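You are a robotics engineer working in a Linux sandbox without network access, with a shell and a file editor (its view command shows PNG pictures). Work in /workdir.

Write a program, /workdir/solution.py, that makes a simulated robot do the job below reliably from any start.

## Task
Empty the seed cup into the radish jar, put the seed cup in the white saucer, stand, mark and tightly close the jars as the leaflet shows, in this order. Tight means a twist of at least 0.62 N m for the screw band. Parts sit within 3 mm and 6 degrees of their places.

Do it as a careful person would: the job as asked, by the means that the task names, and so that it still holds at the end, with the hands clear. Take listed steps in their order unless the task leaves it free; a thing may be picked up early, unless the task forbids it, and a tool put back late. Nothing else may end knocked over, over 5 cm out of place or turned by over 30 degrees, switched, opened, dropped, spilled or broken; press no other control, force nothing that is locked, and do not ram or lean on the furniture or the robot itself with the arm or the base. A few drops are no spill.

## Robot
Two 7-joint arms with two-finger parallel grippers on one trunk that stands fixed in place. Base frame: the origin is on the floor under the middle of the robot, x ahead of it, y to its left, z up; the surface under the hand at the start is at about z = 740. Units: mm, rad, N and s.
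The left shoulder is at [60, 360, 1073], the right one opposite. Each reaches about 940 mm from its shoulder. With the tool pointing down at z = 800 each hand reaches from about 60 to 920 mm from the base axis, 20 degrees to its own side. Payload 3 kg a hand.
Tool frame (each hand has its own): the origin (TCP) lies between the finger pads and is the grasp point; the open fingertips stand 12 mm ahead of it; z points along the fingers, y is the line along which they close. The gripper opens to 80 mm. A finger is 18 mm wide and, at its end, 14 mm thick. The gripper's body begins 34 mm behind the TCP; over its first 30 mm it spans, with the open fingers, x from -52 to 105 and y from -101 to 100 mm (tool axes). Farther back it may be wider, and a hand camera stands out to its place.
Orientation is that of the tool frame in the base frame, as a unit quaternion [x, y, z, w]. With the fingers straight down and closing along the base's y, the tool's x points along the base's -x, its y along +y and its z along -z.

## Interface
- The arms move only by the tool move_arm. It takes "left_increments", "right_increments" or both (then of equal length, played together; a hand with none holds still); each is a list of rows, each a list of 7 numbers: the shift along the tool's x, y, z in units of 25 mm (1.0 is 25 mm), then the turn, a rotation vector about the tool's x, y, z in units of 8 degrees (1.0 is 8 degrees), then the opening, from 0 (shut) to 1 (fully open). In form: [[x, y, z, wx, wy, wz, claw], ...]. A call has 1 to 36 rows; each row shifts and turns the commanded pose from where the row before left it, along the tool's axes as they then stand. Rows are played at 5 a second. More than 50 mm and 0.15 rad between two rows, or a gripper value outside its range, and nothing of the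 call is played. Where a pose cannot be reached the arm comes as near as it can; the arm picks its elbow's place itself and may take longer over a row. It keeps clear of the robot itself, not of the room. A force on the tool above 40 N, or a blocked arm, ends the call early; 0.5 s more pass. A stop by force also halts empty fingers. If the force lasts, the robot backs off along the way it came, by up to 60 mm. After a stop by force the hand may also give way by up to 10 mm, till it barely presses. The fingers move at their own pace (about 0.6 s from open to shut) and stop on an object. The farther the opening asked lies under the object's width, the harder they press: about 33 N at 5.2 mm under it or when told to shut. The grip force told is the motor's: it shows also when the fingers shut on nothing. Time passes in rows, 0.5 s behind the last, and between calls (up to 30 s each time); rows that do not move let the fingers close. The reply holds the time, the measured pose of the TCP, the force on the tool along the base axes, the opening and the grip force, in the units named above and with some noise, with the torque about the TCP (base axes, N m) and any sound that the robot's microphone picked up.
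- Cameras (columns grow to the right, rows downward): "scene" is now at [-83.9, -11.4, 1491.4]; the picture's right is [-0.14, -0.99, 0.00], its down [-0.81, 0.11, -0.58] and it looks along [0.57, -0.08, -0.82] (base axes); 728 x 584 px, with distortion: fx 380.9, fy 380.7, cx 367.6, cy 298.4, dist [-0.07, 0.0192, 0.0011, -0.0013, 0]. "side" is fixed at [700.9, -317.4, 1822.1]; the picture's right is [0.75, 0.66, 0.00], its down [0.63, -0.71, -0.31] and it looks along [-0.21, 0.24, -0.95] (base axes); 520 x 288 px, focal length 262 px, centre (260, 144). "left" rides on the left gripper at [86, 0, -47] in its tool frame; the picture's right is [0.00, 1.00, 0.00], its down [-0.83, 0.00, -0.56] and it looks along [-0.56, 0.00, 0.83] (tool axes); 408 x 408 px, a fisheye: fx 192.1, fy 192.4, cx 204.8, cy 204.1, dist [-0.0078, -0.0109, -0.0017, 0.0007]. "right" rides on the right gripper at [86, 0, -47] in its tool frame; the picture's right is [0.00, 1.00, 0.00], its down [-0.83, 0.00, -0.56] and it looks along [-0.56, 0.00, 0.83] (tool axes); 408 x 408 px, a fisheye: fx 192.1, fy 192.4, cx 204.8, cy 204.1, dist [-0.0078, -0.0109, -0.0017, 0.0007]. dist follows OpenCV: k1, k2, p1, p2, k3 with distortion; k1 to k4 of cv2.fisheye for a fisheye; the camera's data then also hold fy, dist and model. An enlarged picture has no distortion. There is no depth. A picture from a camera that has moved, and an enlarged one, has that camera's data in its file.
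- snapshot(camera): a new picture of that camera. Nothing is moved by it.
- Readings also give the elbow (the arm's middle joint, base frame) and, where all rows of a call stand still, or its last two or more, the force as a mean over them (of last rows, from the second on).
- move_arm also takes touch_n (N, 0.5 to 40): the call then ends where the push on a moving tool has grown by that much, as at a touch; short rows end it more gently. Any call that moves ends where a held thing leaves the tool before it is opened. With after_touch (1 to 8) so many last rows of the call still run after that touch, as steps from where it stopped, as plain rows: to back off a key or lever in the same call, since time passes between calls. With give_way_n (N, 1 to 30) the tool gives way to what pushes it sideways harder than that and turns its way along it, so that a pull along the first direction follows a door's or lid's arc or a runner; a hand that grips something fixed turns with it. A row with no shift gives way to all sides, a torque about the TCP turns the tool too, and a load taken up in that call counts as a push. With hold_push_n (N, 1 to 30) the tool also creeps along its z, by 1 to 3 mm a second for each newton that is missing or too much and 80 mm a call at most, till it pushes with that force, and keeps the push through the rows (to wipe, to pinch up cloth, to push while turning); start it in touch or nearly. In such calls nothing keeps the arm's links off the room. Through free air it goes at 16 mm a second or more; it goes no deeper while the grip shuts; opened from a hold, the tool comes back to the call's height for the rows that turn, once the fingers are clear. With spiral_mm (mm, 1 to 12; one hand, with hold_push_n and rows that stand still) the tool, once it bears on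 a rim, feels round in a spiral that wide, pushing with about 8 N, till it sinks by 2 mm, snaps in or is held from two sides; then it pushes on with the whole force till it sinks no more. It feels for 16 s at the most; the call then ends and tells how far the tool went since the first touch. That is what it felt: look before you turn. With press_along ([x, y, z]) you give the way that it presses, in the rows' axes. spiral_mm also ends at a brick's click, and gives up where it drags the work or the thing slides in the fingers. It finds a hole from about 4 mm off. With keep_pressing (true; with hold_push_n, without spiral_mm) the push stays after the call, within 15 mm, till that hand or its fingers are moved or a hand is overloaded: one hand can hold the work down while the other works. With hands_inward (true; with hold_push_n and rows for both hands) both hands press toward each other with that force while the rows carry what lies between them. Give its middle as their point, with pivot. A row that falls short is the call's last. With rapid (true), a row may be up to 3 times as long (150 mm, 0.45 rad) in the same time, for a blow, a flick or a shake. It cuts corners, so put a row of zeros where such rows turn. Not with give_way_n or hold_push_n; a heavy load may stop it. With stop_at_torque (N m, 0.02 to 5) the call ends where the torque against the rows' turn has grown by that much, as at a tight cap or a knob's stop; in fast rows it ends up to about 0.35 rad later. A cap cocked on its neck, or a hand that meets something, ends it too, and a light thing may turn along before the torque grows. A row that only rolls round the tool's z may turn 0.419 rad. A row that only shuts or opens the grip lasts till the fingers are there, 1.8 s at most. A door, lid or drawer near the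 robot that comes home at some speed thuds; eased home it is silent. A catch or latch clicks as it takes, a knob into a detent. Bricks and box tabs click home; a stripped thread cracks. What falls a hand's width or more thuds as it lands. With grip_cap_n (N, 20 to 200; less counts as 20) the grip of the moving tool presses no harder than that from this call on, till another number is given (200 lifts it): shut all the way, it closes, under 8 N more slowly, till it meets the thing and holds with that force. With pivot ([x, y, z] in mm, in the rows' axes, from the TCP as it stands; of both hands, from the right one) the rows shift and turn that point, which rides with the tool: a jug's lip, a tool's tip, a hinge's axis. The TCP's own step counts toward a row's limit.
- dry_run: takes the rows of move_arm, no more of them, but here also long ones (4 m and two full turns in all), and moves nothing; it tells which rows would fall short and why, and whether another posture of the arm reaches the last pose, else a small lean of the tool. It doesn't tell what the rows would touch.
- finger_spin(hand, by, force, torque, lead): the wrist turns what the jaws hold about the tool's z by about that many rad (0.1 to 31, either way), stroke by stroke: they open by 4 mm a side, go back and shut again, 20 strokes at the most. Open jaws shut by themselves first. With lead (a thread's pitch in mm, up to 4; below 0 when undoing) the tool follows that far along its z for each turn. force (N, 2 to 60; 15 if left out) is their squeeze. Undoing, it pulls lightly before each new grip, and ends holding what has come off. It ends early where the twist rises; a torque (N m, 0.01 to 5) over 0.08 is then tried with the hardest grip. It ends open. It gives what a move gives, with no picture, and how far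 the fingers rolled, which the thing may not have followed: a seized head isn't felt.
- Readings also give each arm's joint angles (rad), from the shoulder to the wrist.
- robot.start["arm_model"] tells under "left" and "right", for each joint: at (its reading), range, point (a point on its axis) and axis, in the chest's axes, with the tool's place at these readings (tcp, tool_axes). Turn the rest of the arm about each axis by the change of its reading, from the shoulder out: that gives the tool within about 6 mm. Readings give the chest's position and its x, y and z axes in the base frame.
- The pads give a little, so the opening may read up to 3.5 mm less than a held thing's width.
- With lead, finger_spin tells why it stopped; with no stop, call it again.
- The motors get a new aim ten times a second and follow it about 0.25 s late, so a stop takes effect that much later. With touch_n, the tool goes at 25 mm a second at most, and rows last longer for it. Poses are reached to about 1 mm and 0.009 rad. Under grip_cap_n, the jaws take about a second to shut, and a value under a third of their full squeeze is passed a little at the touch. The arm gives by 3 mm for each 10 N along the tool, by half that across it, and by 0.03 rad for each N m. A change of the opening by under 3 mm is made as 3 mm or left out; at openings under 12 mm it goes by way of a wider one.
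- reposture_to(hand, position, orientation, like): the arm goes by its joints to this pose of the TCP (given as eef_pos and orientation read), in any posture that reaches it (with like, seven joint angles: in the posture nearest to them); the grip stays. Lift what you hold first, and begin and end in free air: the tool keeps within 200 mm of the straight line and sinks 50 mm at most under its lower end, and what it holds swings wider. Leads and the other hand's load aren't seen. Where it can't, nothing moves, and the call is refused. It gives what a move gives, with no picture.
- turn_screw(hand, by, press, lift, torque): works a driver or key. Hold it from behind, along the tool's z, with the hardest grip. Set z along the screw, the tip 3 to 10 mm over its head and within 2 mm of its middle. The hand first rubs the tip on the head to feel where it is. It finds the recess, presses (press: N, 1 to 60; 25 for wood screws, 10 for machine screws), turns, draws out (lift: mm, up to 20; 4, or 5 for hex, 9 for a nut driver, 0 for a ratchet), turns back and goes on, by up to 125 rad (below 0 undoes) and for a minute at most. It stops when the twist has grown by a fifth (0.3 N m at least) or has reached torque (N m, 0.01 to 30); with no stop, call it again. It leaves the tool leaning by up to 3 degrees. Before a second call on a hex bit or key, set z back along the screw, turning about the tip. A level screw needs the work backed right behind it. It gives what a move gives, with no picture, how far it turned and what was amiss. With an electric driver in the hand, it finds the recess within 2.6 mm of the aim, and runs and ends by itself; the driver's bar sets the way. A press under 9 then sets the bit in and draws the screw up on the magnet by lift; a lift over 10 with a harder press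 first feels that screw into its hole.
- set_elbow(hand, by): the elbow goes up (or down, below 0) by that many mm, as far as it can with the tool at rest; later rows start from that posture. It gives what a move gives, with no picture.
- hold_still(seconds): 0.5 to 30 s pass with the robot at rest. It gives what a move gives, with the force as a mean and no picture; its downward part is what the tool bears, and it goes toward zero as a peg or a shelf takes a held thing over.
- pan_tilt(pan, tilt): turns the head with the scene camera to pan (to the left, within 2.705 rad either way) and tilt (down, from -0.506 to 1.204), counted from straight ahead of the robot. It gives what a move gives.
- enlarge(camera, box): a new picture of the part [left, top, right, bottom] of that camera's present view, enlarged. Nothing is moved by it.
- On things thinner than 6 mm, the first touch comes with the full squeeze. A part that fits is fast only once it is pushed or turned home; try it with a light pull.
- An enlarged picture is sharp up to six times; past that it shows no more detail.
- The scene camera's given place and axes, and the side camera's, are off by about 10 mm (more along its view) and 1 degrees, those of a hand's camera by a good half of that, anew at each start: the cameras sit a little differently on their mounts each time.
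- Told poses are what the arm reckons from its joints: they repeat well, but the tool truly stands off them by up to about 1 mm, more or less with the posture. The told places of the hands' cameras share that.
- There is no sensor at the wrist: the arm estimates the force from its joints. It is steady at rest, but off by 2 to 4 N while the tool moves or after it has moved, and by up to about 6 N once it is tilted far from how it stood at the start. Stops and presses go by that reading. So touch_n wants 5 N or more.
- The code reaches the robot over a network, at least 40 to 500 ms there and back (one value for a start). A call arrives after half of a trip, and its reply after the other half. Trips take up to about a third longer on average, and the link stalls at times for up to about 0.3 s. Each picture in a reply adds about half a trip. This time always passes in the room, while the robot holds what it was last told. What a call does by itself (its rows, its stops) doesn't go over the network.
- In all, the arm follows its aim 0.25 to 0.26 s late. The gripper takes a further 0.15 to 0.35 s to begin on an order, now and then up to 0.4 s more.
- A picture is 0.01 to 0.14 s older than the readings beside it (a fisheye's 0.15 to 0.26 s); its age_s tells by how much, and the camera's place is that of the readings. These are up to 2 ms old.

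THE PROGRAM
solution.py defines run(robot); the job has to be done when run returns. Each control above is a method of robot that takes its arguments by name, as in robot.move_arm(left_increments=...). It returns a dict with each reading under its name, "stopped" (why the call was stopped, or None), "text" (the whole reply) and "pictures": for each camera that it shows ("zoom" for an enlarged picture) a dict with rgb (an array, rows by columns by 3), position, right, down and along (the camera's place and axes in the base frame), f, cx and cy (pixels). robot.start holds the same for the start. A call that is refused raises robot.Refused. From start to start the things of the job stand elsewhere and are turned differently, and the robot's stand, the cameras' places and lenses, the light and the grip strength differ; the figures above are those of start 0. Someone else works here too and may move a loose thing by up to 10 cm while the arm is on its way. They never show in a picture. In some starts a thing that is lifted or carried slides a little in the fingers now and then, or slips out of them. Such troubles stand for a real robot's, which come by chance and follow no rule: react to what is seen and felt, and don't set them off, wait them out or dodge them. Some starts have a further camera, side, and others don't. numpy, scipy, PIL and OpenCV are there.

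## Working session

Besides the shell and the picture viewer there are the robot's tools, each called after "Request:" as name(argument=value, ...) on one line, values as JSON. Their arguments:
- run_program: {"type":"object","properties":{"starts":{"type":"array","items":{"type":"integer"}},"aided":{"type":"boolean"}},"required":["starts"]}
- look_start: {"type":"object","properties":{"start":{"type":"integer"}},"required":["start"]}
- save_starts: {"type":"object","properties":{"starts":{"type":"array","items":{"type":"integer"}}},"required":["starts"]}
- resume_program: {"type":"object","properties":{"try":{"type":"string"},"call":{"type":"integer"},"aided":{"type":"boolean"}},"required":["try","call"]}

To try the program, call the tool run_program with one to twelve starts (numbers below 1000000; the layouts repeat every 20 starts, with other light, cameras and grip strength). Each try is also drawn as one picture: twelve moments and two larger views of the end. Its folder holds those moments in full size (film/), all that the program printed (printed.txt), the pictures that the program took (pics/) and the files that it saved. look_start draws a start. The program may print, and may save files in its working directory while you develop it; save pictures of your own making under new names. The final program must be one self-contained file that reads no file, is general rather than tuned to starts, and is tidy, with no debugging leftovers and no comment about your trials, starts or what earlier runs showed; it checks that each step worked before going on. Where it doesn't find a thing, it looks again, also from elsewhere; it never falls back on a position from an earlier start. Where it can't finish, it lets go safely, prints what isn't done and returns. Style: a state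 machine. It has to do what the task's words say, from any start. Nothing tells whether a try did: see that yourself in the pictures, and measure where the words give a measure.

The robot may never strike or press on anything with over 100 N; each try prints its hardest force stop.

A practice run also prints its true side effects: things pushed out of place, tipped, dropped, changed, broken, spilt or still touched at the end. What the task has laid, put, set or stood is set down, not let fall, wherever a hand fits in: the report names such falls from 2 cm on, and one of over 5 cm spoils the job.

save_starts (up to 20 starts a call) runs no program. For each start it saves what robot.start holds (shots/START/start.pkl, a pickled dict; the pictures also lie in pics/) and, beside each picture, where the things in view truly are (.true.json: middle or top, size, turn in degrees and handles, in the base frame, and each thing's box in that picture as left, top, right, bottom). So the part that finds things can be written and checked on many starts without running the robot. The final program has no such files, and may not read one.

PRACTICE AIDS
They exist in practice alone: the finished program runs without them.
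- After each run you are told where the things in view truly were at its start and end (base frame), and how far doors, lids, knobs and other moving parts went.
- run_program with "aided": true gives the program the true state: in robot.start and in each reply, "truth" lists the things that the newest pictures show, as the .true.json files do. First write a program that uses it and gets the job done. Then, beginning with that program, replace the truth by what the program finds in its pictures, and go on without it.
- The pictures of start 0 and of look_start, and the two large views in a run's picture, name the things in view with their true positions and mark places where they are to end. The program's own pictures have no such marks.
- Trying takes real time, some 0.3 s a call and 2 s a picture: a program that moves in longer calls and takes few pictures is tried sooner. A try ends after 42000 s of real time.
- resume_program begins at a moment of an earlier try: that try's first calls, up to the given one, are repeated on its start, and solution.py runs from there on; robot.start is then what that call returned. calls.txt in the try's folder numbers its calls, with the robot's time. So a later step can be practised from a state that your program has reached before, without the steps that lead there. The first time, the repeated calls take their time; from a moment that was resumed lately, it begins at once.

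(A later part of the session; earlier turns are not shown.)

```bash
cd /workdir && wc -l src/*.py dev/*.py && cat src/10_head.py src/20_arm.py
```

```text
   76 src/10_head.py
  175 src/20_arm.py
   93 src/30_things.py
  218 src/40_see.py
   74 src/50_plan.py
  147 src/60_scene.py
  538 src/70_job.py
   72 dev/base0.py
   56 dev/base1.py
   23 dev/e1.py
   13 dev/e2.py
    7 dev/e3.py
   82 dev/fake.py
   24 dev/kin.py
   28 dev/layouts.py
   74 dev/log.py
   18 dev/mklay.py
   13 dev/pic.py
   15 dev/t1.py
   29 dev/t2.py
   16 dev/t3.py
   20 dev/t4.py
   11 dev/t5.py
   18 dev/t6.py
    6 dev/t7.py
 1846 total
"""Sprouting jars: pour the seed, then stand, mark and tightly close the three jars.

Lengths are in mm and angles in degrees, in the base frame. A pose of a hand is
(x, y, z, yaw, lean): at yaw 0 and lean 0 the fingers point down and the hand's camera
is on the robot's side; a positive lean swings the fingers away from the camera's side.
"""
import copy
from functools import partial
from itertools import islice

import cv2
import numpy as np
from scipy.ndimage import map_coordinates
from scipy.optimize import least_squares, minimize
from scipy.spatial.transform import Rotation

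TABLE = 740.0


class Trouble(Exception):
    """A step did not work."""


def first(items):
    return next(iter(items), None)


def heading(angle):
    """Level unit vectors (x, y) at these angles."""
    angle = np.radians(angle)
    return np.stack([np.cos(angle), np.sin(angle)], -1)


def bearing(vector):
    return np.degrees(np.arctan2(vector[1], vector[0]))


def wrap(angle, period=360.0):
    return (angle + period / 2) % period - period / 2


def tool_axes(yaw, lean):
    """Rotation matrices of the tool frame."""
    yaw, lean = np.broadcast_arrays(np.radians(yaw), np.radians(lean))
    cy, sy, cl, sl = np.cos(yaw), np.sin(yaw), np.cos(lean), np.sin(lean)
    rows = [[-cy * cl, -sy, cy * sl], [-sy * cl, cy, sy * sl], [-sl, 0 * cy, -cl]]
    return np.stack([np.stack(row, -1) for row in rows], -2)


def pose(xy, z, yaw, lean=0.0):
    """Poses from their parts, which may be arrays."""
    xy = np.asarray(xy, float)
    return np.stack(np.broadcast_arrays(xy[..., 0], xy[..., 1], z, yaw, lean), -1).astype(float)


def lifted(xy, z):
    return pose(xy, z, 0)[..., :3]


def at_height(poses, z):
    poses = np.array(poses, float)
    poses[..., 2] = z
    return poses


def subdivide(ways, step, turn):
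    """Evenly spaced poses along ways (way, corner, 5), without the first corner."""
    parts = []
    for k in range(ways.shape[1] - 1):
        leg = ways[:, k + 1] - ways[:, k]
        count = max(np.linalg.norm(leg[:, :3], axis=1).max() / step,
                    np.linalg.norm(leg[:, 3:], axis=1).max() / turn, 1.0)
        share = np.linspace(0, 1, int(np.ceil(count)) + 1)[1:]
        parts.append(ways[:, k, None] + share[:, None] * leg[:, None])
    return np.concatenate(parts, 1)


# ---------------------------------------------------------------- arms and hands

# Joint angles at a hand's home. With the elbow out, the wrist is freer to lean the hand forward.
ELBOW_UP = np.array([0, -0.36, -0.09, 2.32, -0.03, 1.18, -1.11])
ELBOW_OUT = np.array([0.7, -0.48, -0.68, 2.31, -0.32, 1.23, -0.87])


class Arm:
    """Kinematics of one arm, to foresee how it will follow a way."""

    def __init__(self, start, name):
        model = start["arm_model"][name]
        chest = np.array(start["chest axes"], float).T
        origin = np.array(start["chest position"], float)
        self.rest = np.array(model["at"], float)
        self.limits = np.array(model["range"], float)
        self.limits[3, 0] = 0.68  # keeps the elbow from straightening
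        self.points = np.array(model["point"]) @ chest.T + origin
        self.axes = np.array(model["axis"]) @ chest.T
        self.axes /= np.linalg.norm(self.axes, axis=1)[:, None]
        self.tcp = chest @ model["tcp"] + origin
        self.tool = chest @ np.array(model["tool_axes"]).T
        self.skews = [np.cross(np.eye(3), axis) for axis in self.axes]

    def forward(self, joints):
        """TCP, tool axes, joint points and joint axes for rows of joint angles."""
        turn, shift = np.tile(np.eye(3), (len(joints), 1, 1)), np.zeros((len(joints), 3))
        points, axes = [], []
        for point, axis, skew, angle in zip(self.points, self.axes, self.skews, (joints - self.rest).T):
            points.append(turn @ point + shift)
            axes.append(turn @ axis)
            angle = angle[:, None, None]
            turn = turn @ (np.eye(3) + np.sin(angle) * skew + (1 - np.cos(angle)) * (skew @ skew))
            shift = points[-1] - turn @ point
        return turn @ self.tcp + shift, turn @ self.tool, np.stack(points, 1), np.stack(axes, 1)

    def follow(self, joints, poses):
        """Follows poses (way, step, 5) by the least joint motion.

        Gives the joint angles, the wrist's and the elbow's places and the miss at each step.
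        """
        joints = np.tile(joints, (len(poses), 1)).astype(float)
        track, links, misses = [], [], []
        for goal in poses.transpose(1, 0, 2):
            wanted = tool_axes(goal[:, 3], goal[:, 4])
            for _ in range(3):
                tcp, tool, points, axes = self.forward(joints)
                twist = np.cross(tool, wanted, axis=1).sum(2) / 2
                error = np.hstack([(goal[:, :3] - tcp) / 1000, twist])
                jac = np.concatenate([np.cross(axes, (tcp[:, None] - points) / 1000), axes], 2)
                gram = jac.transpose(0, 2, 1) @ jac + 1e-4 * np.eye(6)
                joints = joints + np.clip(jac @ np.linalg.solve(gram, error[..., None]), -0.3, 0.3)[..., 0]
            track.append(joints)
            links.append(points[:, [5, 3]])
            misses.append(1000 * np.linalg.norm(error[:, :3], axis=1))
        return np.stack(track, 1), np.stack(links, 1), np.stack(misses, 1)

    def stretch(self, poses):
        """Least distance from the shoulder to the wrist at these poses (719 at full stretch)."""
        along = tool_axes(poses[..., 3], poses[..., 4])[..., 2]
        reach = poses[..., :3] - 207 * along - self.points[1]
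        axial = (reach * along).sum(-1)
        return np.hypot(axial, np.sqrt((reach ** 2).sum(-1) - axial ** 2) - 88)


class Hand:
    """Moves one hand along ways of poses and keeps its readings."""

    def __init__(self, robot, name):
        self.robot, self.name = robot, name
        self.side = 1 if name == "left" else -1
        self.arm = Arm(robot.start, name)
        self.opening = 80.0
        self.held, self.hang, self.width, self.lean = None, 0.0, 0.0, 0.0
        self.mount = np.zeros(6)
        self.home = pose((500, 400 * self.side), 1120, -60 * self.side)
        self.yaws = -60 * self.side + np.arange(-210.0, 211, 15)
        self.read(robot.start)
        self.aim_at, self.aim_axes = self.at, self.axes
        self.goal = pose(self.at[:2], self.at[2], bearing(self.axes[:, 1]) - 90)
        self.lens = robot.start["pictures"][name]
        self.lens_axes = np.array([self.lens[k] for k in ("right", "down", "along")]) @ self.axes
        self.lens_told = (self.lens["position"] - self.at) @ self.axes

    @property
    def lens_at(self):
        """The camera's place in the tool frame."""
        return self.lens_told + self.mount[:3] @ self.lens_axes

    def look(self, points):
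        """An enlarged picture that shows these points."""
        lens = self.lens
        seen = ((points - self.at) @ self.axes - self.lens_at) @ self.lens_axes.T
        aside = np.linalg.norm(seen[:, :2], axis=1, keepdims=True)
        pixels = [lens["cx"], lens["cy"]] + lens["f"] * np.arctan2(aside, seen[:, 2:]) * seen[:, :2] / aside
        frame = np.clip([pixels.min(0), pixels.max(0)], 0, lens["rgb"].shape[1::-1])
        reply = self.robot.enlarge(camera=self.name, box=[int(v) for v in frame.ravel()])
        return View(reply["pictures"]["zoom"]).corrected(self.mount)

    def strayed(self):
        """Whether the arm stands otherwise than if it had come straight from its home."""
        track = self.arm.follow(ELBOW_UP, subdivide(np.array([[self.home, self.goal]]), 25, 8))[0]
        return np.abs(track[0, -1] - self.joints).max() > 0.6

    def read(self, reply):
        self.at = np.array(reply[self.name + "_eef_pos"], float)
        self.axes = Rotation.from_quat(reply[self.name + "_orientation"]).as_matrix()
        self.joints = np.array(reply[self.name + "_joint angles"], float)
        self.force = np.array(reply[self.name + "_contact_force"], float)
        self.moment = np.array(reply[self.name + "_moment"], float)
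        self.gap = float(reply[self.name + "_finger_gap"])
        self.reply = reply

    def sync(self):
        """Takes the measured pose for the one that the next rows start from."""
        self.aim_at, self.aim_axes = self.at, self.axes
        yaw = self.goal[3] + wrap(bearing(self.axes[:, 1]) - 90 - self.goal[3])
        self.goal = pose(self.at[:2], self.at[2], yaw, np.degrees(np.arctan2(-self.axes[2, 0], -self.axes[2, 2])))

    def play(self, rows, **options):
        rows = [[float(v) for v in row] + [float(np.clip(self.opening / 80, 0, 1))] for row in rows]
        self.read(self.robot.move_arm(**{self.name + "_increments": rows}, **options))
        return self.reply["stopped"]

    def move(self, *corners, step=40.0, turn=8.0, **options):
        """Goes through the corners; tells why it stopped early, if it did."""
        poses = subdivide(np.array([[self.goal, *corners]], float), step, turn)[0]
        for part in np.array_split(poses, int(np.ceil(len(poses) / 36))):
            rows = []
            for place, axes in zip(part[:, :3], tool_axes(part[:, 3], part[:, 4])):
                twist = Rotation.from_matrix(self.aim_axes.T @ axes).as_rotvec(degrees=True)
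                rows.append([*(self.aim_axes.T @ (place - self.aim_at) / 25), *(twist / 8)])
                self.aim_at, self.aim_axes = place, axes
            self.goal = part[-1]
            stopped = self.play(rows, **options)
            if stopped or "out of reach" in self.reply["text"]:
                self.sync()
                return stopped or "out of reach"
        return None

    def go(self, *corners, **options):
        """Goes through the corners, where nothing should be in the way."""
        stopped = self.move(*corners, **options)
        if stopped:
            raise Trouble(f"the {self.name} hand was {stopped}")

    def roll(self, angle, rate=20.0, **options):
        """Turns about the fingers' axis, clockwise as seen from behind them."""
        count = int(np.ceil(abs(angle) / rate))
        self.aim_axes = self.aim_axes @ Rotation.from_euler("z", angle, degrees=True).as_matrix()
        self.goal = self.goal - [0, 0, 0, angle, 0]
        stopped = self.play([[0, 0, 0, 0, 0, angle / count / 8]] * count, **options)
        if stopped or "hold_push_n" in options:
            self.sync()
        return stopped

    def rest(self, rows=3):
        self.play([[0] * 6] * rows)

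    def jaws(self, opening, **options):
        self.opening = opening
        self.play([[0] * 6], **options)

    def trim(self, goal):
        """Goes to a pose in free air and corrects it by its measured error."""
        self.go(goal, step=20)
        for gain in (0.8, 0.5):
            wanted = tool_axes(goal[3], goal[4])
            shift = goal[:3] - self.at
            twist = Rotation.from_matrix(self.axes.T @ wanted).as_rotvec(degrees=True)
            if np.linalg.norm(shift) < 0.4 and np.linalg.norm(twist) < 0.3:
                break
            self.play([[*(gain * wanted.T @ shift / 25), *(gain * twist / 8)]])
```

```bash
cd /workdir && cat src/30_things.py src/40_see.py
```

```text
# ---------------------------------------------------------------- the things of the job

SEEDS = ("radish", "mung", "lentil")  # from left to right, seen from the stand's slots
BOARD_FLOOR, BOARD_RIM = TABLE + 6, TABLE + 10
STAND_TOP, WELL_FLOOR, RACK_TOP = TABLE + 34, TABLE + 12, TABLE + 28
HEIGHT = {"jar": 105, "cup": 34, "saucer": 15, "screen": 13, "band": 20, "marker": 48, "stand": 34}
RADIUS = {"jar": 29, "cup": 20, "saucer": 46.5, "screen": 24.5, "band": 28}
WELL_RADIUS, WELL_PITCH = 30.25, 86
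BOARD_HALF = np.array([155.0, 135.0])


class Thing:
    """Something on the table. Its own x axis (at the angle turn) points away from its front."""

    def __init__(self, kind, xy, turn=0.0, foot=TABLE, seed=None):
        self.kind, self.seed, self.turn, self.foot = kind, seed, turn, foot
        self.xy = np.array(xy, float)
        self.seen, self.measured, self.built_in = None, False, False

    def __str__(self):
        return f"{self.seed} {self.kind}" if self.seed else self.kind

    @property
    def top(self):
        return self.foot + HEIGHT[self.kind]

    def spot(self, back, left):
        """The place of a point given in the thing's own axes."""
        return self.xy + back * heading(self.turn) + left * heading(self.turn + 90)

    def own(self, xy):
        """A place in the thing's own axes."""
        return heading(np.array([self.turn, self.turn + 90])) @ (xy - self.xy)

    def well(self, seed):
        return self.spot(14, WELL_PITCH * (1 - SEEDS.index(seed)))

    def slot(self, seed):
        return self.spot(-42, WELL_PITCH * (1 - SEEDS.index(seed)))

    def blocks(self):
        """Upright blocks (x, y, turn, half depth, half width, rounding, top) that enclose it."""
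        def block(back, left, depth, width, top):
            return (*self.spot(back, left), self.turn, depth, width, 0, top)

        if self.kind in RADIUS:
            return [(*self.xy, 0, 0, 0, RADIUS[self.kind], self.top)]
        if self.kind == "marker":
            return [block(0, 0, 2, 22, self.top)]
        if self.kind == "stand":
            return [block(0, 0, 56, 132, STAND_TOP)]
        if self.kind == "leaflet":
            return [block(95, 0, 95 - 16 * k, 212, TABLE + 53 * (k + 1)) for k in range(5)]
        depth, width = BOARD_HALF
        rims = [block(s * (depth - 2), 0, 2, width, BOARD_RIM) for s in (1, -1)]
        rims += [block(0, s * (width - 2), depth, 2, BOARD_RIM) for s in (1, -1)]
        rack = [block(100, 0, 11, 110, RACK_TOP)] if self.kind == "band board" else []
        return [block(0, 0, depth, width, BOARD_FLOOR)] + rims + rack


def ring(radius, start=0, end=360):
    """Points and normals along an arc."""
    normals = heading(np.linspace(start, end, int(radius * (end - start) / 60) + 4, endpoint=False))
    return radius * normals, normals


def line(start, end):
    """Points and normals along a line."""
    start, end = np.array(start, float), np.array(end, float)
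    points = np.linspace(start, end, int(np.linalg.norm(end - start)) + 2)
    return points, np.tile(heading(bearing(end - start) - 90), (len(points), 1))


def box(depth, width):
    """Points and normals round a rectangle with these half sides."""
    corners = [(depth, -width), (depth, width), (-depth, width), (-depth, -width)]
    return joined(line(corners[k - 1], corners[k]) for k in range(4))


def joined(outlines):
    return tuple(np.vstack(part) for part in zip(*outlines))


def placed(outline, xy=(0, 0), turn=0.0):
    axes = heading(np.array([turn, turn + 90]))
    return outline[0] @ axes + xy, outline[1] @ axes


def in_a_row(outline, back):
    """An outline repeated at the stand's three stations."""
    return joined(placed(outline, (back, WELL_PITCH * k)) for k in (1, 0, -1))


# ---------------------------------------------------------------- pictures

def soft(value, edge, width):
    """0 below the edge and 1 above it, with a ramp of this width."""
    return np.clip((value - edge) / width + 0.5, 0, 1)


class View:
    """A picture without distortion and its camera."""

    def __init__(self, picture):
        self.at = np.array(picture["position"], float)
        self.axes = np.array([picture[k] for k in ("right", "down", "along")], float)
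        self.f, self.centre = float(picture["f"]), np.array([picture["cx"], picture["cy"]], float)
        self.logs = cv2.GaussianBlur(np.log(picture["rgb"].astype(np.float32) + 6), (0, 0), 0.6)

    def corrected(self, mount):
        """The same view from a camera that is shifted (mm) and turned (degrees) on its mount."""
        view = copy.copy(self)
        view.at = self.at + mount[:3] @ self.axes
        view.axes = Rotation.from_rotvec(mount[3:], degrees=True).as_matrix() @ self.axes
        return view

    def without_shading(self):
        """The same view with nothing but its colours, so that shadows show no edges."""
        view = copy.copy(self)
        view.logs = (self.logs - self.logs.mean(-1, keepdims=True)) / 2
        return view

    def project(self, points):
        seen = (points - self.at) @ self.axes.T
        return self.centre + self.f * seen[..., :2] / np.maximum(seen[..., 2:], 1e-3)

    def meet(self, pixels, z):
        """Where the rays through these pixels meet a level plane."""
        rays = (pixels - self.centre) / self.f @ self.axes[:2] + self.axes[2]
        return self.at[:2] + rays[..., :2] * (z - self.at[2]) / rays[..., 2:]

    def sample(self, points):
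        """Logarithms of the colours at a 2-d array of points; NaN outside the picture."""
        return cv2.remap(self.logs, self.project(points).astype(np.float32), None, cv2.INTER_LINEAR,
                         borderMode=cv2.BORDER_CONSTANT, borderValue=(np.nan,) * 3)


def tones(logs):
    """Redness, yellowness and brightness."""
    return np.stack([logs[..., 0] - logs[..., 1], logs[..., 1] - logs[..., 2], logs.mean(-1)], -1)


def paint(tone, name):
    """How well tones, taken against the table's, match a colour: 0 to 1."""
    red, yellow, bright = np.moveaxis(tone, -1, 0)
    if name == "radish":
        return soft(red - yellow, 0.7, 0.4)
    if name == "mung":
        return soft(-red, 0.22, 0.2) * soft(yellow, 0.22, 0.2)
    if name == "lentil":
        return soft(red, 0.4, 0.15) * soft(red + yellow, 0.98, 0.25) * soft(yellow - red, -0.22, 0.2)
    if name == "wood":
        return soft(red, 0.15, 0.1) * soft(yellow, 0.14, 0.1) * soft(-red, -0.7, 0.2)
    if name == "white":
        return soft(bright, 0.15, 0.3) * soft(-yellow, -0.15, 0.1) * soft(red, 0.03, 0.06) * soft(-red, -0.3, 0.1)
    if name == "dark":
        return soft(-bright, 0.5, 0.6) * soft(-red, -0.8, 0.2)
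    return soft(-abs(red), -0.1, 0.08) * soft(-abs(yellow), -0.15, 0.1)


class Chart:
    """Views laid flat on level planes, where outlines and colours are looked for."""

    def __init__(self, views, low, high, cell):
        self.views, self.cell = views, cell
        self.xy = np.stack(np.meshgrid(*(np.arange(a, b, cell) for a, b in zip(low, high)), indexing="ij"), -1)
        self.table = np.zeros(3, np.float32)
        self.layers, self.edge_layers, self.paints = {}, {}, {}

    def layer(self, z):
        if z not in self.layers:
            points = lifted(self.xy, z)
            logs = np.full(points.shape, np.nan, np.float32)
            for view in self.views:
                logs = np.where(np.isnan(logs), view.sample(points), logs)
            self.layers[z] = logs
        return self.layers[z]

    def edges(self, z):
        """Edge directions as doubled angles, of strength 0 to 1."""
        if z not in self.edge_layers:
            gx, gy = (np.nan_to_num(cv2.Sobel(self.layer(z), cv2.CV_32F, k, 1 - k, scale=1 / 8)) for k in (0, 1))
            power = (gx ** 2 + gy ** 2).sum(-1) + 0.04 ** 2
            self.edge_layers[z] = [cv2.GaussianBlur(part.sum(-1) / power, (0, 0), 0.8)
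                                   for part in (gx ** 2 - gy ** 2, 2 * gx * gy)]
        return self.edge_layers[z]

    def gather(self, values, points, weights=1.0):
        """For each place, the mean of the values at the points round it."""
        half = int(np.abs(points).max() / self.cell) + 2
        kernel = np.zeros((2 * half + 1,) * 2, np.float32)
        np.add.at(kernel, tuple(np.round(points / self.cell).astype(int).T + half), weights / len(points))
        return cv2.filter2D(values, -1, kernel, borderType=cv2.BORDER_CONSTANT)

    def outline(self, z, outline):
        points, (nx, ny) = outline[0], outline[1].T
        along, across = self.edges(z)
        return self.gather(along, points, nx ** 2 - ny ** 2) + self.gather(across, points, 2 * nx * ny)

    def colour(self, z, name, outline):
        if (z, name) not in self.paints:
            values = np.nan_to_num(paint(tones(self.layer(z)) - self.table, name)).astype(np.float32)
            if name in SEEDS:  # fill in the lettering
                values = cv2.morphologyEx(values, cv2.MORPH_CLOSE, np.ones((5, 5), np.uint8))
            self.paints[z, name] = values
        return self.gather(self.paints[z, name], outline[0])

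    def near(self, xy, radius):
        return np.linalg.norm(self.xy - xy, axis=-1) < radius

    def peak(self, scores):
        """The best score and its place."""
        best = np.unravel_index(np.argmax(scores), scores.shape)
        return float(scores[best]), self.xy[best].copy()

    def best_turn(self, scoring, turns):
        """The best score, place and turn."""
        return max(((*self.peak(scoring(turn)), turn) for turn in turns), key=lambda found: found[0])


class Survey(Chart):
    """Finds the things roughly, in pictures taken from the robot's side."""

    def __init__(self, views):
        super().__init__(views, (330, -620), (1040, 620), 2.0)
        tone = tones(self.layer(TABLE))[(self.xy[..., 0] > 430) & (self.xy[..., 0] < 850)]
        tone = tone[~np.isnan(tone[:, 0])]
        low, high = np.percentile(tone[:, 0], [10, 35])
        self.table = np.median(tone[(tone[:, 0] >= low) & (tone[:, 0] <= high)], axis=0)

    def board(self, side):
        def scoring(turn):
            rim, inside, outside = (placed(box(*(BOARD_HALF + d)), turn=turn) for d in (-1, -10, 10))
            scores = (self.outline(BOARD_RIM, rim) + self.colour(BOARD_RIM, "wood", inside)
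                      - self.colour(BOARD_RIM, "wood", outside))
            return np.where(self.xy[..., 1] * side > 120, scores, 0)

        turn = self.best_turn(scoring, np.arange(-28.0, 29, 4))[2]
        return self.best_turn(scoring, turn + np.arange(-3.0, 3.1, 1))

    def leaflet(self):
        def scoring(turn):
            foot, inside, outside = (placed(line((d, -205), (d, 205)), turn=turn) for d in (0, 12, -12))
            beside = placed(joined(line((20, s * 235), (90, s * 245)) for s in (1, -1)), turn=turn)
            return (self.outline(TABLE, foot) / 2 + self.colour(TABLE, "white", inside)
                    - self.colour(TABLE, "white", outside) - self.colour(TABLE, "white", beside) / 2)

        return self.best_turn(scoring, np.arange(-24.0, 25, 3))

    def stand(self):
        def scoring(turn):
            wells, sides, slots = (placed(part, turn=turn) for part in (
                in_a_row(ring(WELL_RADIUS), 14), box(56, 132), in_a_row(line((0, -6), (0, 6)), -42)))
            return (self.outline(STAND_TOP, wells) + self.outline(STAND_TOP, sides) / 2
                    + self.colour(STAND_TOP, "dark", slots) / 2)

        turn = self.best_turn(scoring, np.arange(-180.0, 180, 4))[2]
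        return self.best_turn(scoring, turn + np.add.outer([0, 180], np.arange(-3.0, 3.1, 1)).ravel())

    def scores(self, kind, foot, seed=None):
        """How much each place looks like a thing of this kind with its foot at this height."""
        top = foot + HEIGHT[kind]
        if kind == "saucer":
            return self.outline(top, ring(46.5)) + self.colour(top, "white", joined(map(ring, (15, 30, 40))))
        if kind == "screen":
            return (self.outline(top, ring(24.5)) + self.outline(top, ring(17.9)) / 2
                    + self.colour(top, "white", ring(21)) - self.colour(top, "white", ring(32))
                    - 2 * self.colour(top, "dark", ring(13)))
        if kind == "band":
            return (self.outline(top, ring(28)) + self.outline(top, ring(19))
                    + self.colour(top, "dark", ring(13, -60, 60)) / 2 - self.colour(top, "white", ring(12)))
        if kind == "cup":
            return (self.outline(top, ring(20)) / 2 + self.colour(top, "radish", ring(18))
                    + self.colour(top - 20, "radish", ring(19, 130, 230)) / 2 - self.colour(top, "radish", ring(30, -80, 80)))
        if kind == "marker":
            face, beside = line((0, -19), (0, 19)), joined(line((0, s * 27), (0, s * 36)) for s in (1, -1))
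            return (sum(self.colour(top - d, seed, face) for d in (3, 21)) + self.colour(top - 12, seed, face) / 2
                    - self.colour(top - 12, seed, beside) - self.colour(top + 8, seed, face))
        front = ring(29, 110, 250)
        label = sum(self.colour(foot + z, seed, front) for z in (55, 62, 69)) / 3
        return 2 * label - sum(self.colour(foot + z, seed, front) for z in (44, 79)) / 2 + self.outline(top, ring(23)) / 2


class Closeup(Chart):
    """Measures one outline exactly, in a picture taken from straight above it."""

    def __init__(self, view, xy, span, cell=0.4):
        super().__init__([view], xy - span, xy + span, cell)
        self.middle = xy

    def fit(self, z, outline, turn, within):
        """Score, place, turn and scale of the outline, which lies near the middle."""
        def scoring(scale):
            scores = self.outline(z, placed((scale * outline[0], outline[1]), turn=turn or 0.0))
            return np.where(self.near(self.middle, within), scores, -1)

        _, xy, scale = self.best_turn(scoring, np.arange(0.94, 1.07, 0.02))
        fields = [cv2.GaussianBlur(field, (0, 0), 0.8) for field in self.edges(z)]

        def misfit(guess):
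            points, normals = placed((guess[2] * outline[0], outline[1]), guess[:2], 0.0 if turn is None else guess[3])
            cells = ((points - self.xy[0, 0]) / self.cell).T
            along, across = (map_coordinates(field, cells, order=1) for field in fields)
            return -np.mean(along * (normals[:, 0] ** 2 - normals[:, 1] ** 2) + across * 2 * normals.prod(1))

        start = np.array([*xy, scale, turn or 0.0])
        simplex = np.vstack([start, start + np.diag([0.4, 0.4, 0.01, 1.5])])
        best = minimize(misfit, start, method="Nelder-Mead", options={"initial_simplex": simplex, "xatol": 0.01})
        return -best.fun, best.x[:2], turn and best.x[3], best.x[2]
```

```bash
cd /workdir && cat src/50_plan.py src/60_scene.py
```

```text
# ---------------------------------------------------------------- ways that touch nothing

CARRY = 905.0  # height of the TCP at which the fingers clear everything but the leaflet
SURROUNDINGS = [(700, y, 0, 400, 200, 0, TABLE + 60) for y in (-780, 780)] + [(700, 0, 0, 900, 900, 0, TABLE)]


def lattice(xs, ys, zs):
    return np.stack(np.meshgrid(xs, ys, zs), -1).reshape(-1, 3)


def hand_shape(opening):
    """Points on the hand, in the tool frame."""
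    across = np.linspace(-102, 102, 15)
    parts = [lattice([0], across, [-34]), lattice([-52, -40], [-25, 0, 25], [-44, -63, -82]),
             lattice([68, 87, 106], [-14, 0, 14], [-32, -50, -68]), lattice([45, 70], [0], [-90])]
    parts += [lattice([-x, x], across, [z]) for x, z in ((19, -34), (23, -58), (28, -84), (32, -110))]
    parts += [lifted(45 * heading(np.arange(0, 360, 30)), z) for z in (-110, -165)]
    parts += [lifted(90 * heading(np.arange(-96, 97, 24)), z) for z in (-120, -165)]
    for side in (1, -1):
        parts.append(lattice([-9, 0, 9], side * (opening / 2 + np.array([0, 7, 14])), [12, 0]))
        parts.append(lattice([-11, 11], side * (opening / 2 + np.array([10, 27])), [-16, -28]))
    return np.vstack(parts)


def room(points, blocks):
    """Distance of points from the blocks. Heights are known better and count threefold."""
    least = np.full(points.shape[:-1], np.inf, np.float32)
    x, y, z = np.moveaxis(points.astype(np.float32), -1, 0)
    for bx, by, turn, depth, width, rounding, top in blocks:
        near = 3 * (z - top) < 60
        (c, s), dx, dy = heading(turn), x[near] - bx, y[near] - by
        aside = np.hypot(np.maximum(abs(c * dx + s * dy) - depth, 0), np.maximum(abs(c * dy - s * dx) - width, 0))
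        least[near] = np.minimum(least[near], np.maximum(aside - rounding, 3 * (z[near] - top)))
    return np.minimum(least, 60)


def hand_room(poses, shape, blocks):
    points = np.einsum("...ij,pj->...pi", tool_axes(poses[..., 3], poses[..., 4]), shape)
    return room(points + poses[..., None, :3], blocks).min(-1)


def routes(start, *goals, height=CARRY):
    """Ways from a pose up, across and down to the first goals, and on through the others."""
    goals = np.broadcast_arrays(*(np.atleast_2d(goal) for goal in goals))
    starts = np.broadcast_to(start, goals[0].shape)
    over = [at_height(end, np.maximum(end[:, 2], height)) for end in (starts, goals[0])]
    return np.stack([starts, *over, *goals], 1)


def rank_ways(arm, joints, ways, costs, shape, blocks, margin=5.0, reserve=0.1):
    """The ways that the arm can follow without touching anything, with their last joints, best first."""
    costs = costs + np.abs(np.diff(ways[..., 3:], axis=1)).sum((1, 2)) / 150
    stretch = arm.stretch(ways).max(1)
    clear = hand_room(ways[:, 3:], shape, blocks).min(1)
    costs = costs + np.maximum(stretch - 670, 0) / 15 + np.maximum(24 - clear, 0) / 5
    order = [k for k in np.argsort(costs) if stretch[k] < 708 and clear[k] > margin]
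    for start in range(0, len(order), 16):
        batch = np.array(order[start:start + 16])
        poses = subdivide(ways[batch], 25, 8)
        track, links, miss = arm.follow(joints, poses)
        spare = np.minimum(track - arm.limits[:, 0], arm.limits[:, 1] - track).min((1, 2))
        jump = np.abs(np.diff(track, axis=1)).max((1, 2))
        forearm = links[:, :, :1] + np.linspace(0, 0.6, 4)[:, None] * np.diff(links, axis=2)
        forearm = forearm[..., None, :] + 60 * np.vstack([np.eye(3), -np.eye(3)])
        away = np.linalg.norm(poses[..., :3] - ways[batch, :1, :3], axis=2) > 60
        clear = np.where(away, hand_room(poses, shape, blocks), 60).min(1)
        good = (spare > reserve) & (jump < 0.6) & (miss.max(1) < 3) & (clear > margin)
        good &= room(forearm, blocks).min((1, 2, 3)) > 10
        total = costs[batch] + 5 * np.maximum(0.4 - spare, 0) + 6 * np.maximum(jump - 0.2, 0)
        for k in np.argsort(total):
            if good[k]:
                yield ways[batch[k]], track[k, -1]


# ---------------------------------------------------------------- what stands where

LOOK = 195.0  # height of a hand's camera over what it measures
TOP_VIEW = {"jar": joined(map(ring, (24.9, 24.9, 20.9))), "cup": joined(map(ring, (20, 18.3))),
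            "saucer": ring(46.6), "screen": ring(24.5), "band": joined(map(ring, (28, 19.65))),
            "well": ring(WELL_RADIUS), "marker": box(2, 21.8), "slot": box(2.5, 8.5)}
LEAST_SCORE = {"jar": 0.7, "cup": 1.1, "saucer": 1.3, "screen": 1.5, "band": 1.5, "marker": 1.3}


class Scene:
    """Keeps track of the things, by the head's camera and by the hands' cameras."""

    def __init__(self, robot):
        self.robot = robot
        self.head = None
        self.pairs = []
        self.boards, self.leaflet, self.stand = {}, None, None
        self.saucer, self.cup = Thing("saucer", (0, 0)), Thing("cup", (0, 0))
        self.jars, self.markers, self.screens, self.bands = (
            {seed: Thing(kind, (0, 0), seed=seed if kind in ("jar", "marker") else None) for seed in SEEDS}
            for kind in ("jar", "marker", "screen", "band"))
        self.parts = [thing for group in (self.jars, self.markers, self.screens, self.bands) for thing in group.values()]
        self.known = []

    def blocks(self, *without):
        return SURROUNDINGS + [block for thing in self.known if thing not in without for block in thing.blocks()]

    def ground(self, xy):
        """The height on which a thing at this place stands."""
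        on_board = any((abs(board.own(xy)) < BOARD_HALF).all() for board in self.boards.values())
        return BOARD_FLOOR if on_board else TABLE

    def free(self, points, *without):
        """How far places lie from all that stands up from the table and the boards, and from the table's edge."""
        edge = min(board.xy[0] for board in self.boards.values()) - BOARD_HALF[0] - 12
        blocks = [block for block in self.blocks(*without) if block[-1] > BOARD_FLOOR]
        return np.minimum(room(lifted(points, TABLE), blocks), points[..., 0] - edge)

    def free_places(self, thing):
        """Level places for a thing on the left half of the table, the near and open ones first."""
        spots = lattice(np.arange(460, 790, 20.0), np.arange(-40, 461, 20.0), [0])[:, :2]
        spots = spots[self.free(spots, thing) > RADIUS[thing.kind] + 20]
        tall = [other.xy for other in (self.cup, *self.jars.values()) if other is not thing]
        apart = np.linalg.norm(spots[:, None] - tall, axis=2).min(1)
        return spots[np.argsort(np.linalg.norm(spots - thing.xy, axis=1) - 2 * np.minimum(apart, 170) - np.minimum(spots[:, 1], 200))]

    def head_views(self):
        if self.head is None:
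            self.robot.pan_tilt(pan=0.0, tilt=0.8)
            self.head = self.robot.snapshot(camera="scene")["pictures"]["scene"]
        whole, views = View(self.head), []
        for side in (1, -1):
            corners = np.array([(x, side * y, z) for y in (-40, 570) for x, z in ((390, TABLE), (990, TABLE), (880, 870))])
            pixels = whole.project(corners)
            frame = np.clip([pixels.min(0), pixels.max(0)], 0, self.head["rgb"].shape[1::-1])
            reply = self.robot.enlarge(camera="scene", box=[int(v) for v in frame.ravel()])
            views.append(View(reply["pictures"]["zoom"]))
        return views

    @staticmethod
    def hand_view(hand, xy, z, span):
        """An enlarged picture of a level disc round a place."""
        return hand.look(lifted(xy + span * heading(np.arange(0, 360, 30)), z))

    def bias(self, xy):
        """The head camera's error at a place, and how unsure that is, from what the hands have measured."""
        def kernel(a, b):
            return 15.0 ** 2 + 0.015 ** 2 * (a - [650, 0]) @ (b - [650, 0]).T

        xy = np.atleast_2d(xy)
        if not self.pairs:
            return np.zeros(2), 16.0
        seen, true = np.array(self.pairs).transpose(1, 0, 2)
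        weights = np.linalg.solve(kernel(seen, seen) + 2.5 ** 2 * np.eye(len(seen)), kernel(seen, xy))[:, 0]
        return weights @ (true - seen), float(np.sqrt(kernel(xy, xy)[0, 0] - weights @ kernel(seen, xy)[:, 0]))

    def note(self, thing, seen, turn, by_head):
        """Takes over a surveyed place, unless a hand's camera has told it better."""
        xy = seen + self.bias(seen)[0] if by_head else seen
        if thing not in self.known:
            self.known.append(thing)
        elif thing.measured and np.linalg.norm(xy - thing.xy) < 9 and abs(wrap(turn - thing.turn)) < 5:
            return
        thing.xy, thing.turn, thing.seen, thing.measured = xy, turn, seen if by_head else None, False

    def correct(self, thing, xy):
        """Takes over a measured place, and tells whether the thing was where it was thought to be."""
        doubt = 0.0 if thing.seen is None else self.bias(thing.seen)[1]
        expected = np.linalg.norm(xy - thing.xy) < 8 + 2.5 * doubt
        if expected and thing.seen is not None:
            self.pairs.append((thing.seen, xy))
        thing.xy, thing.seen, thing.measured = xy, None, True
        for other in self.known:
            if other.seen is not None:
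                other.xy = other.seen + self.bias(other.seen)[0]
        return expected

    def survey(self, views, held=(), by_head=True):
        """Finds all that is loose, and gives what it has not found."""
        chart, missing = Survey(views), []

        def fixture(thing, found, least):
            score, xy, turn = found
            if score > least:
                self.note(thing, xy, float(turn), by_head)
            elif by_head:
                missing.append(thing)

        if not self.boards:
            self.boards = {1: Thing("jar board", (0, 0)), -1: Thing("band board", (0, 0))}
            self.leaflet, self.stand = Thing("leaflet", (0, 0)), Thing("stand", (0, 0))
        for side, board in self.boards.items():
            fixture(board, chart.board(side), 1.0)
        fixture(self.leaflet, chart.leaflet(), 0.7)
        if self.stand not in held and not any(jar.built_in for jar in self.jars.values()):
            fixture(self.stand, chart.stand(), 1.0)

        rack = self.boards[-1]
        offset = self.bias(rack.xy)[0] if by_head else np.zeros(2)
        own = (chart.xy + offset - rack.xy) @ heading(np.array([rack.turn, rack.turn + 90])).T
        on_rack = (abs(own - [100, 0]) < [25, 110]).all(-1)
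        on_board = (abs(own) < BOARD_HALF).all(-1)
        board = self.boards[1]
        offset = self.bias(board.xy)[0] if by_head else np.zeros(2)
        on_board |= (abs((chart.xy + offset - board.xy) @ heading(np.array([board.turn, board.turn + 90])).T) < BOARD_HALF).all(-1)
        sheet = self.leaflet
        free = ((chart.xy - sheet.xy) @ heading(sheet.turn) < 0) | (abs(chart.xy[..., 1] - sheet.xy[1]) > 260)
        free &= abs(chart.xy[..., 1]) < 570
        taken = np.zeros(free.shape, bool)
        for thing in [self.saucer, self.cup, *self.parts]:
            if thing.built_in or thing in held:
                continue
            if thing.kind == "marker":
                scores = np.where(on_rack, chart.scores("marker", BOARD_FLOOR, thing.seed), 0)
            else:
                scores = np.where(on_board, *(chart.scores(thing.kind, foot, thing.seed) for foot in (BOARD_FLOOR, TABLE)))
                scores = np.where(free & ~taken & (thing.kind in ("screen", "band") or chart.xy[..., 1] > -150), scores, 0)
            score, xy = chart.peak(scores)
            if score < LEAST_SCORE[thing.kind]:
                missing.append(thing)
                continue
            self.note(thing, xy, rack.turn if thing.kind == "marker" else 0.0, by_head)
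            thing.foot, thing.score = self.ground(thing.xy), score
            taken |= chart.near(xy, 38)
        return missing
```

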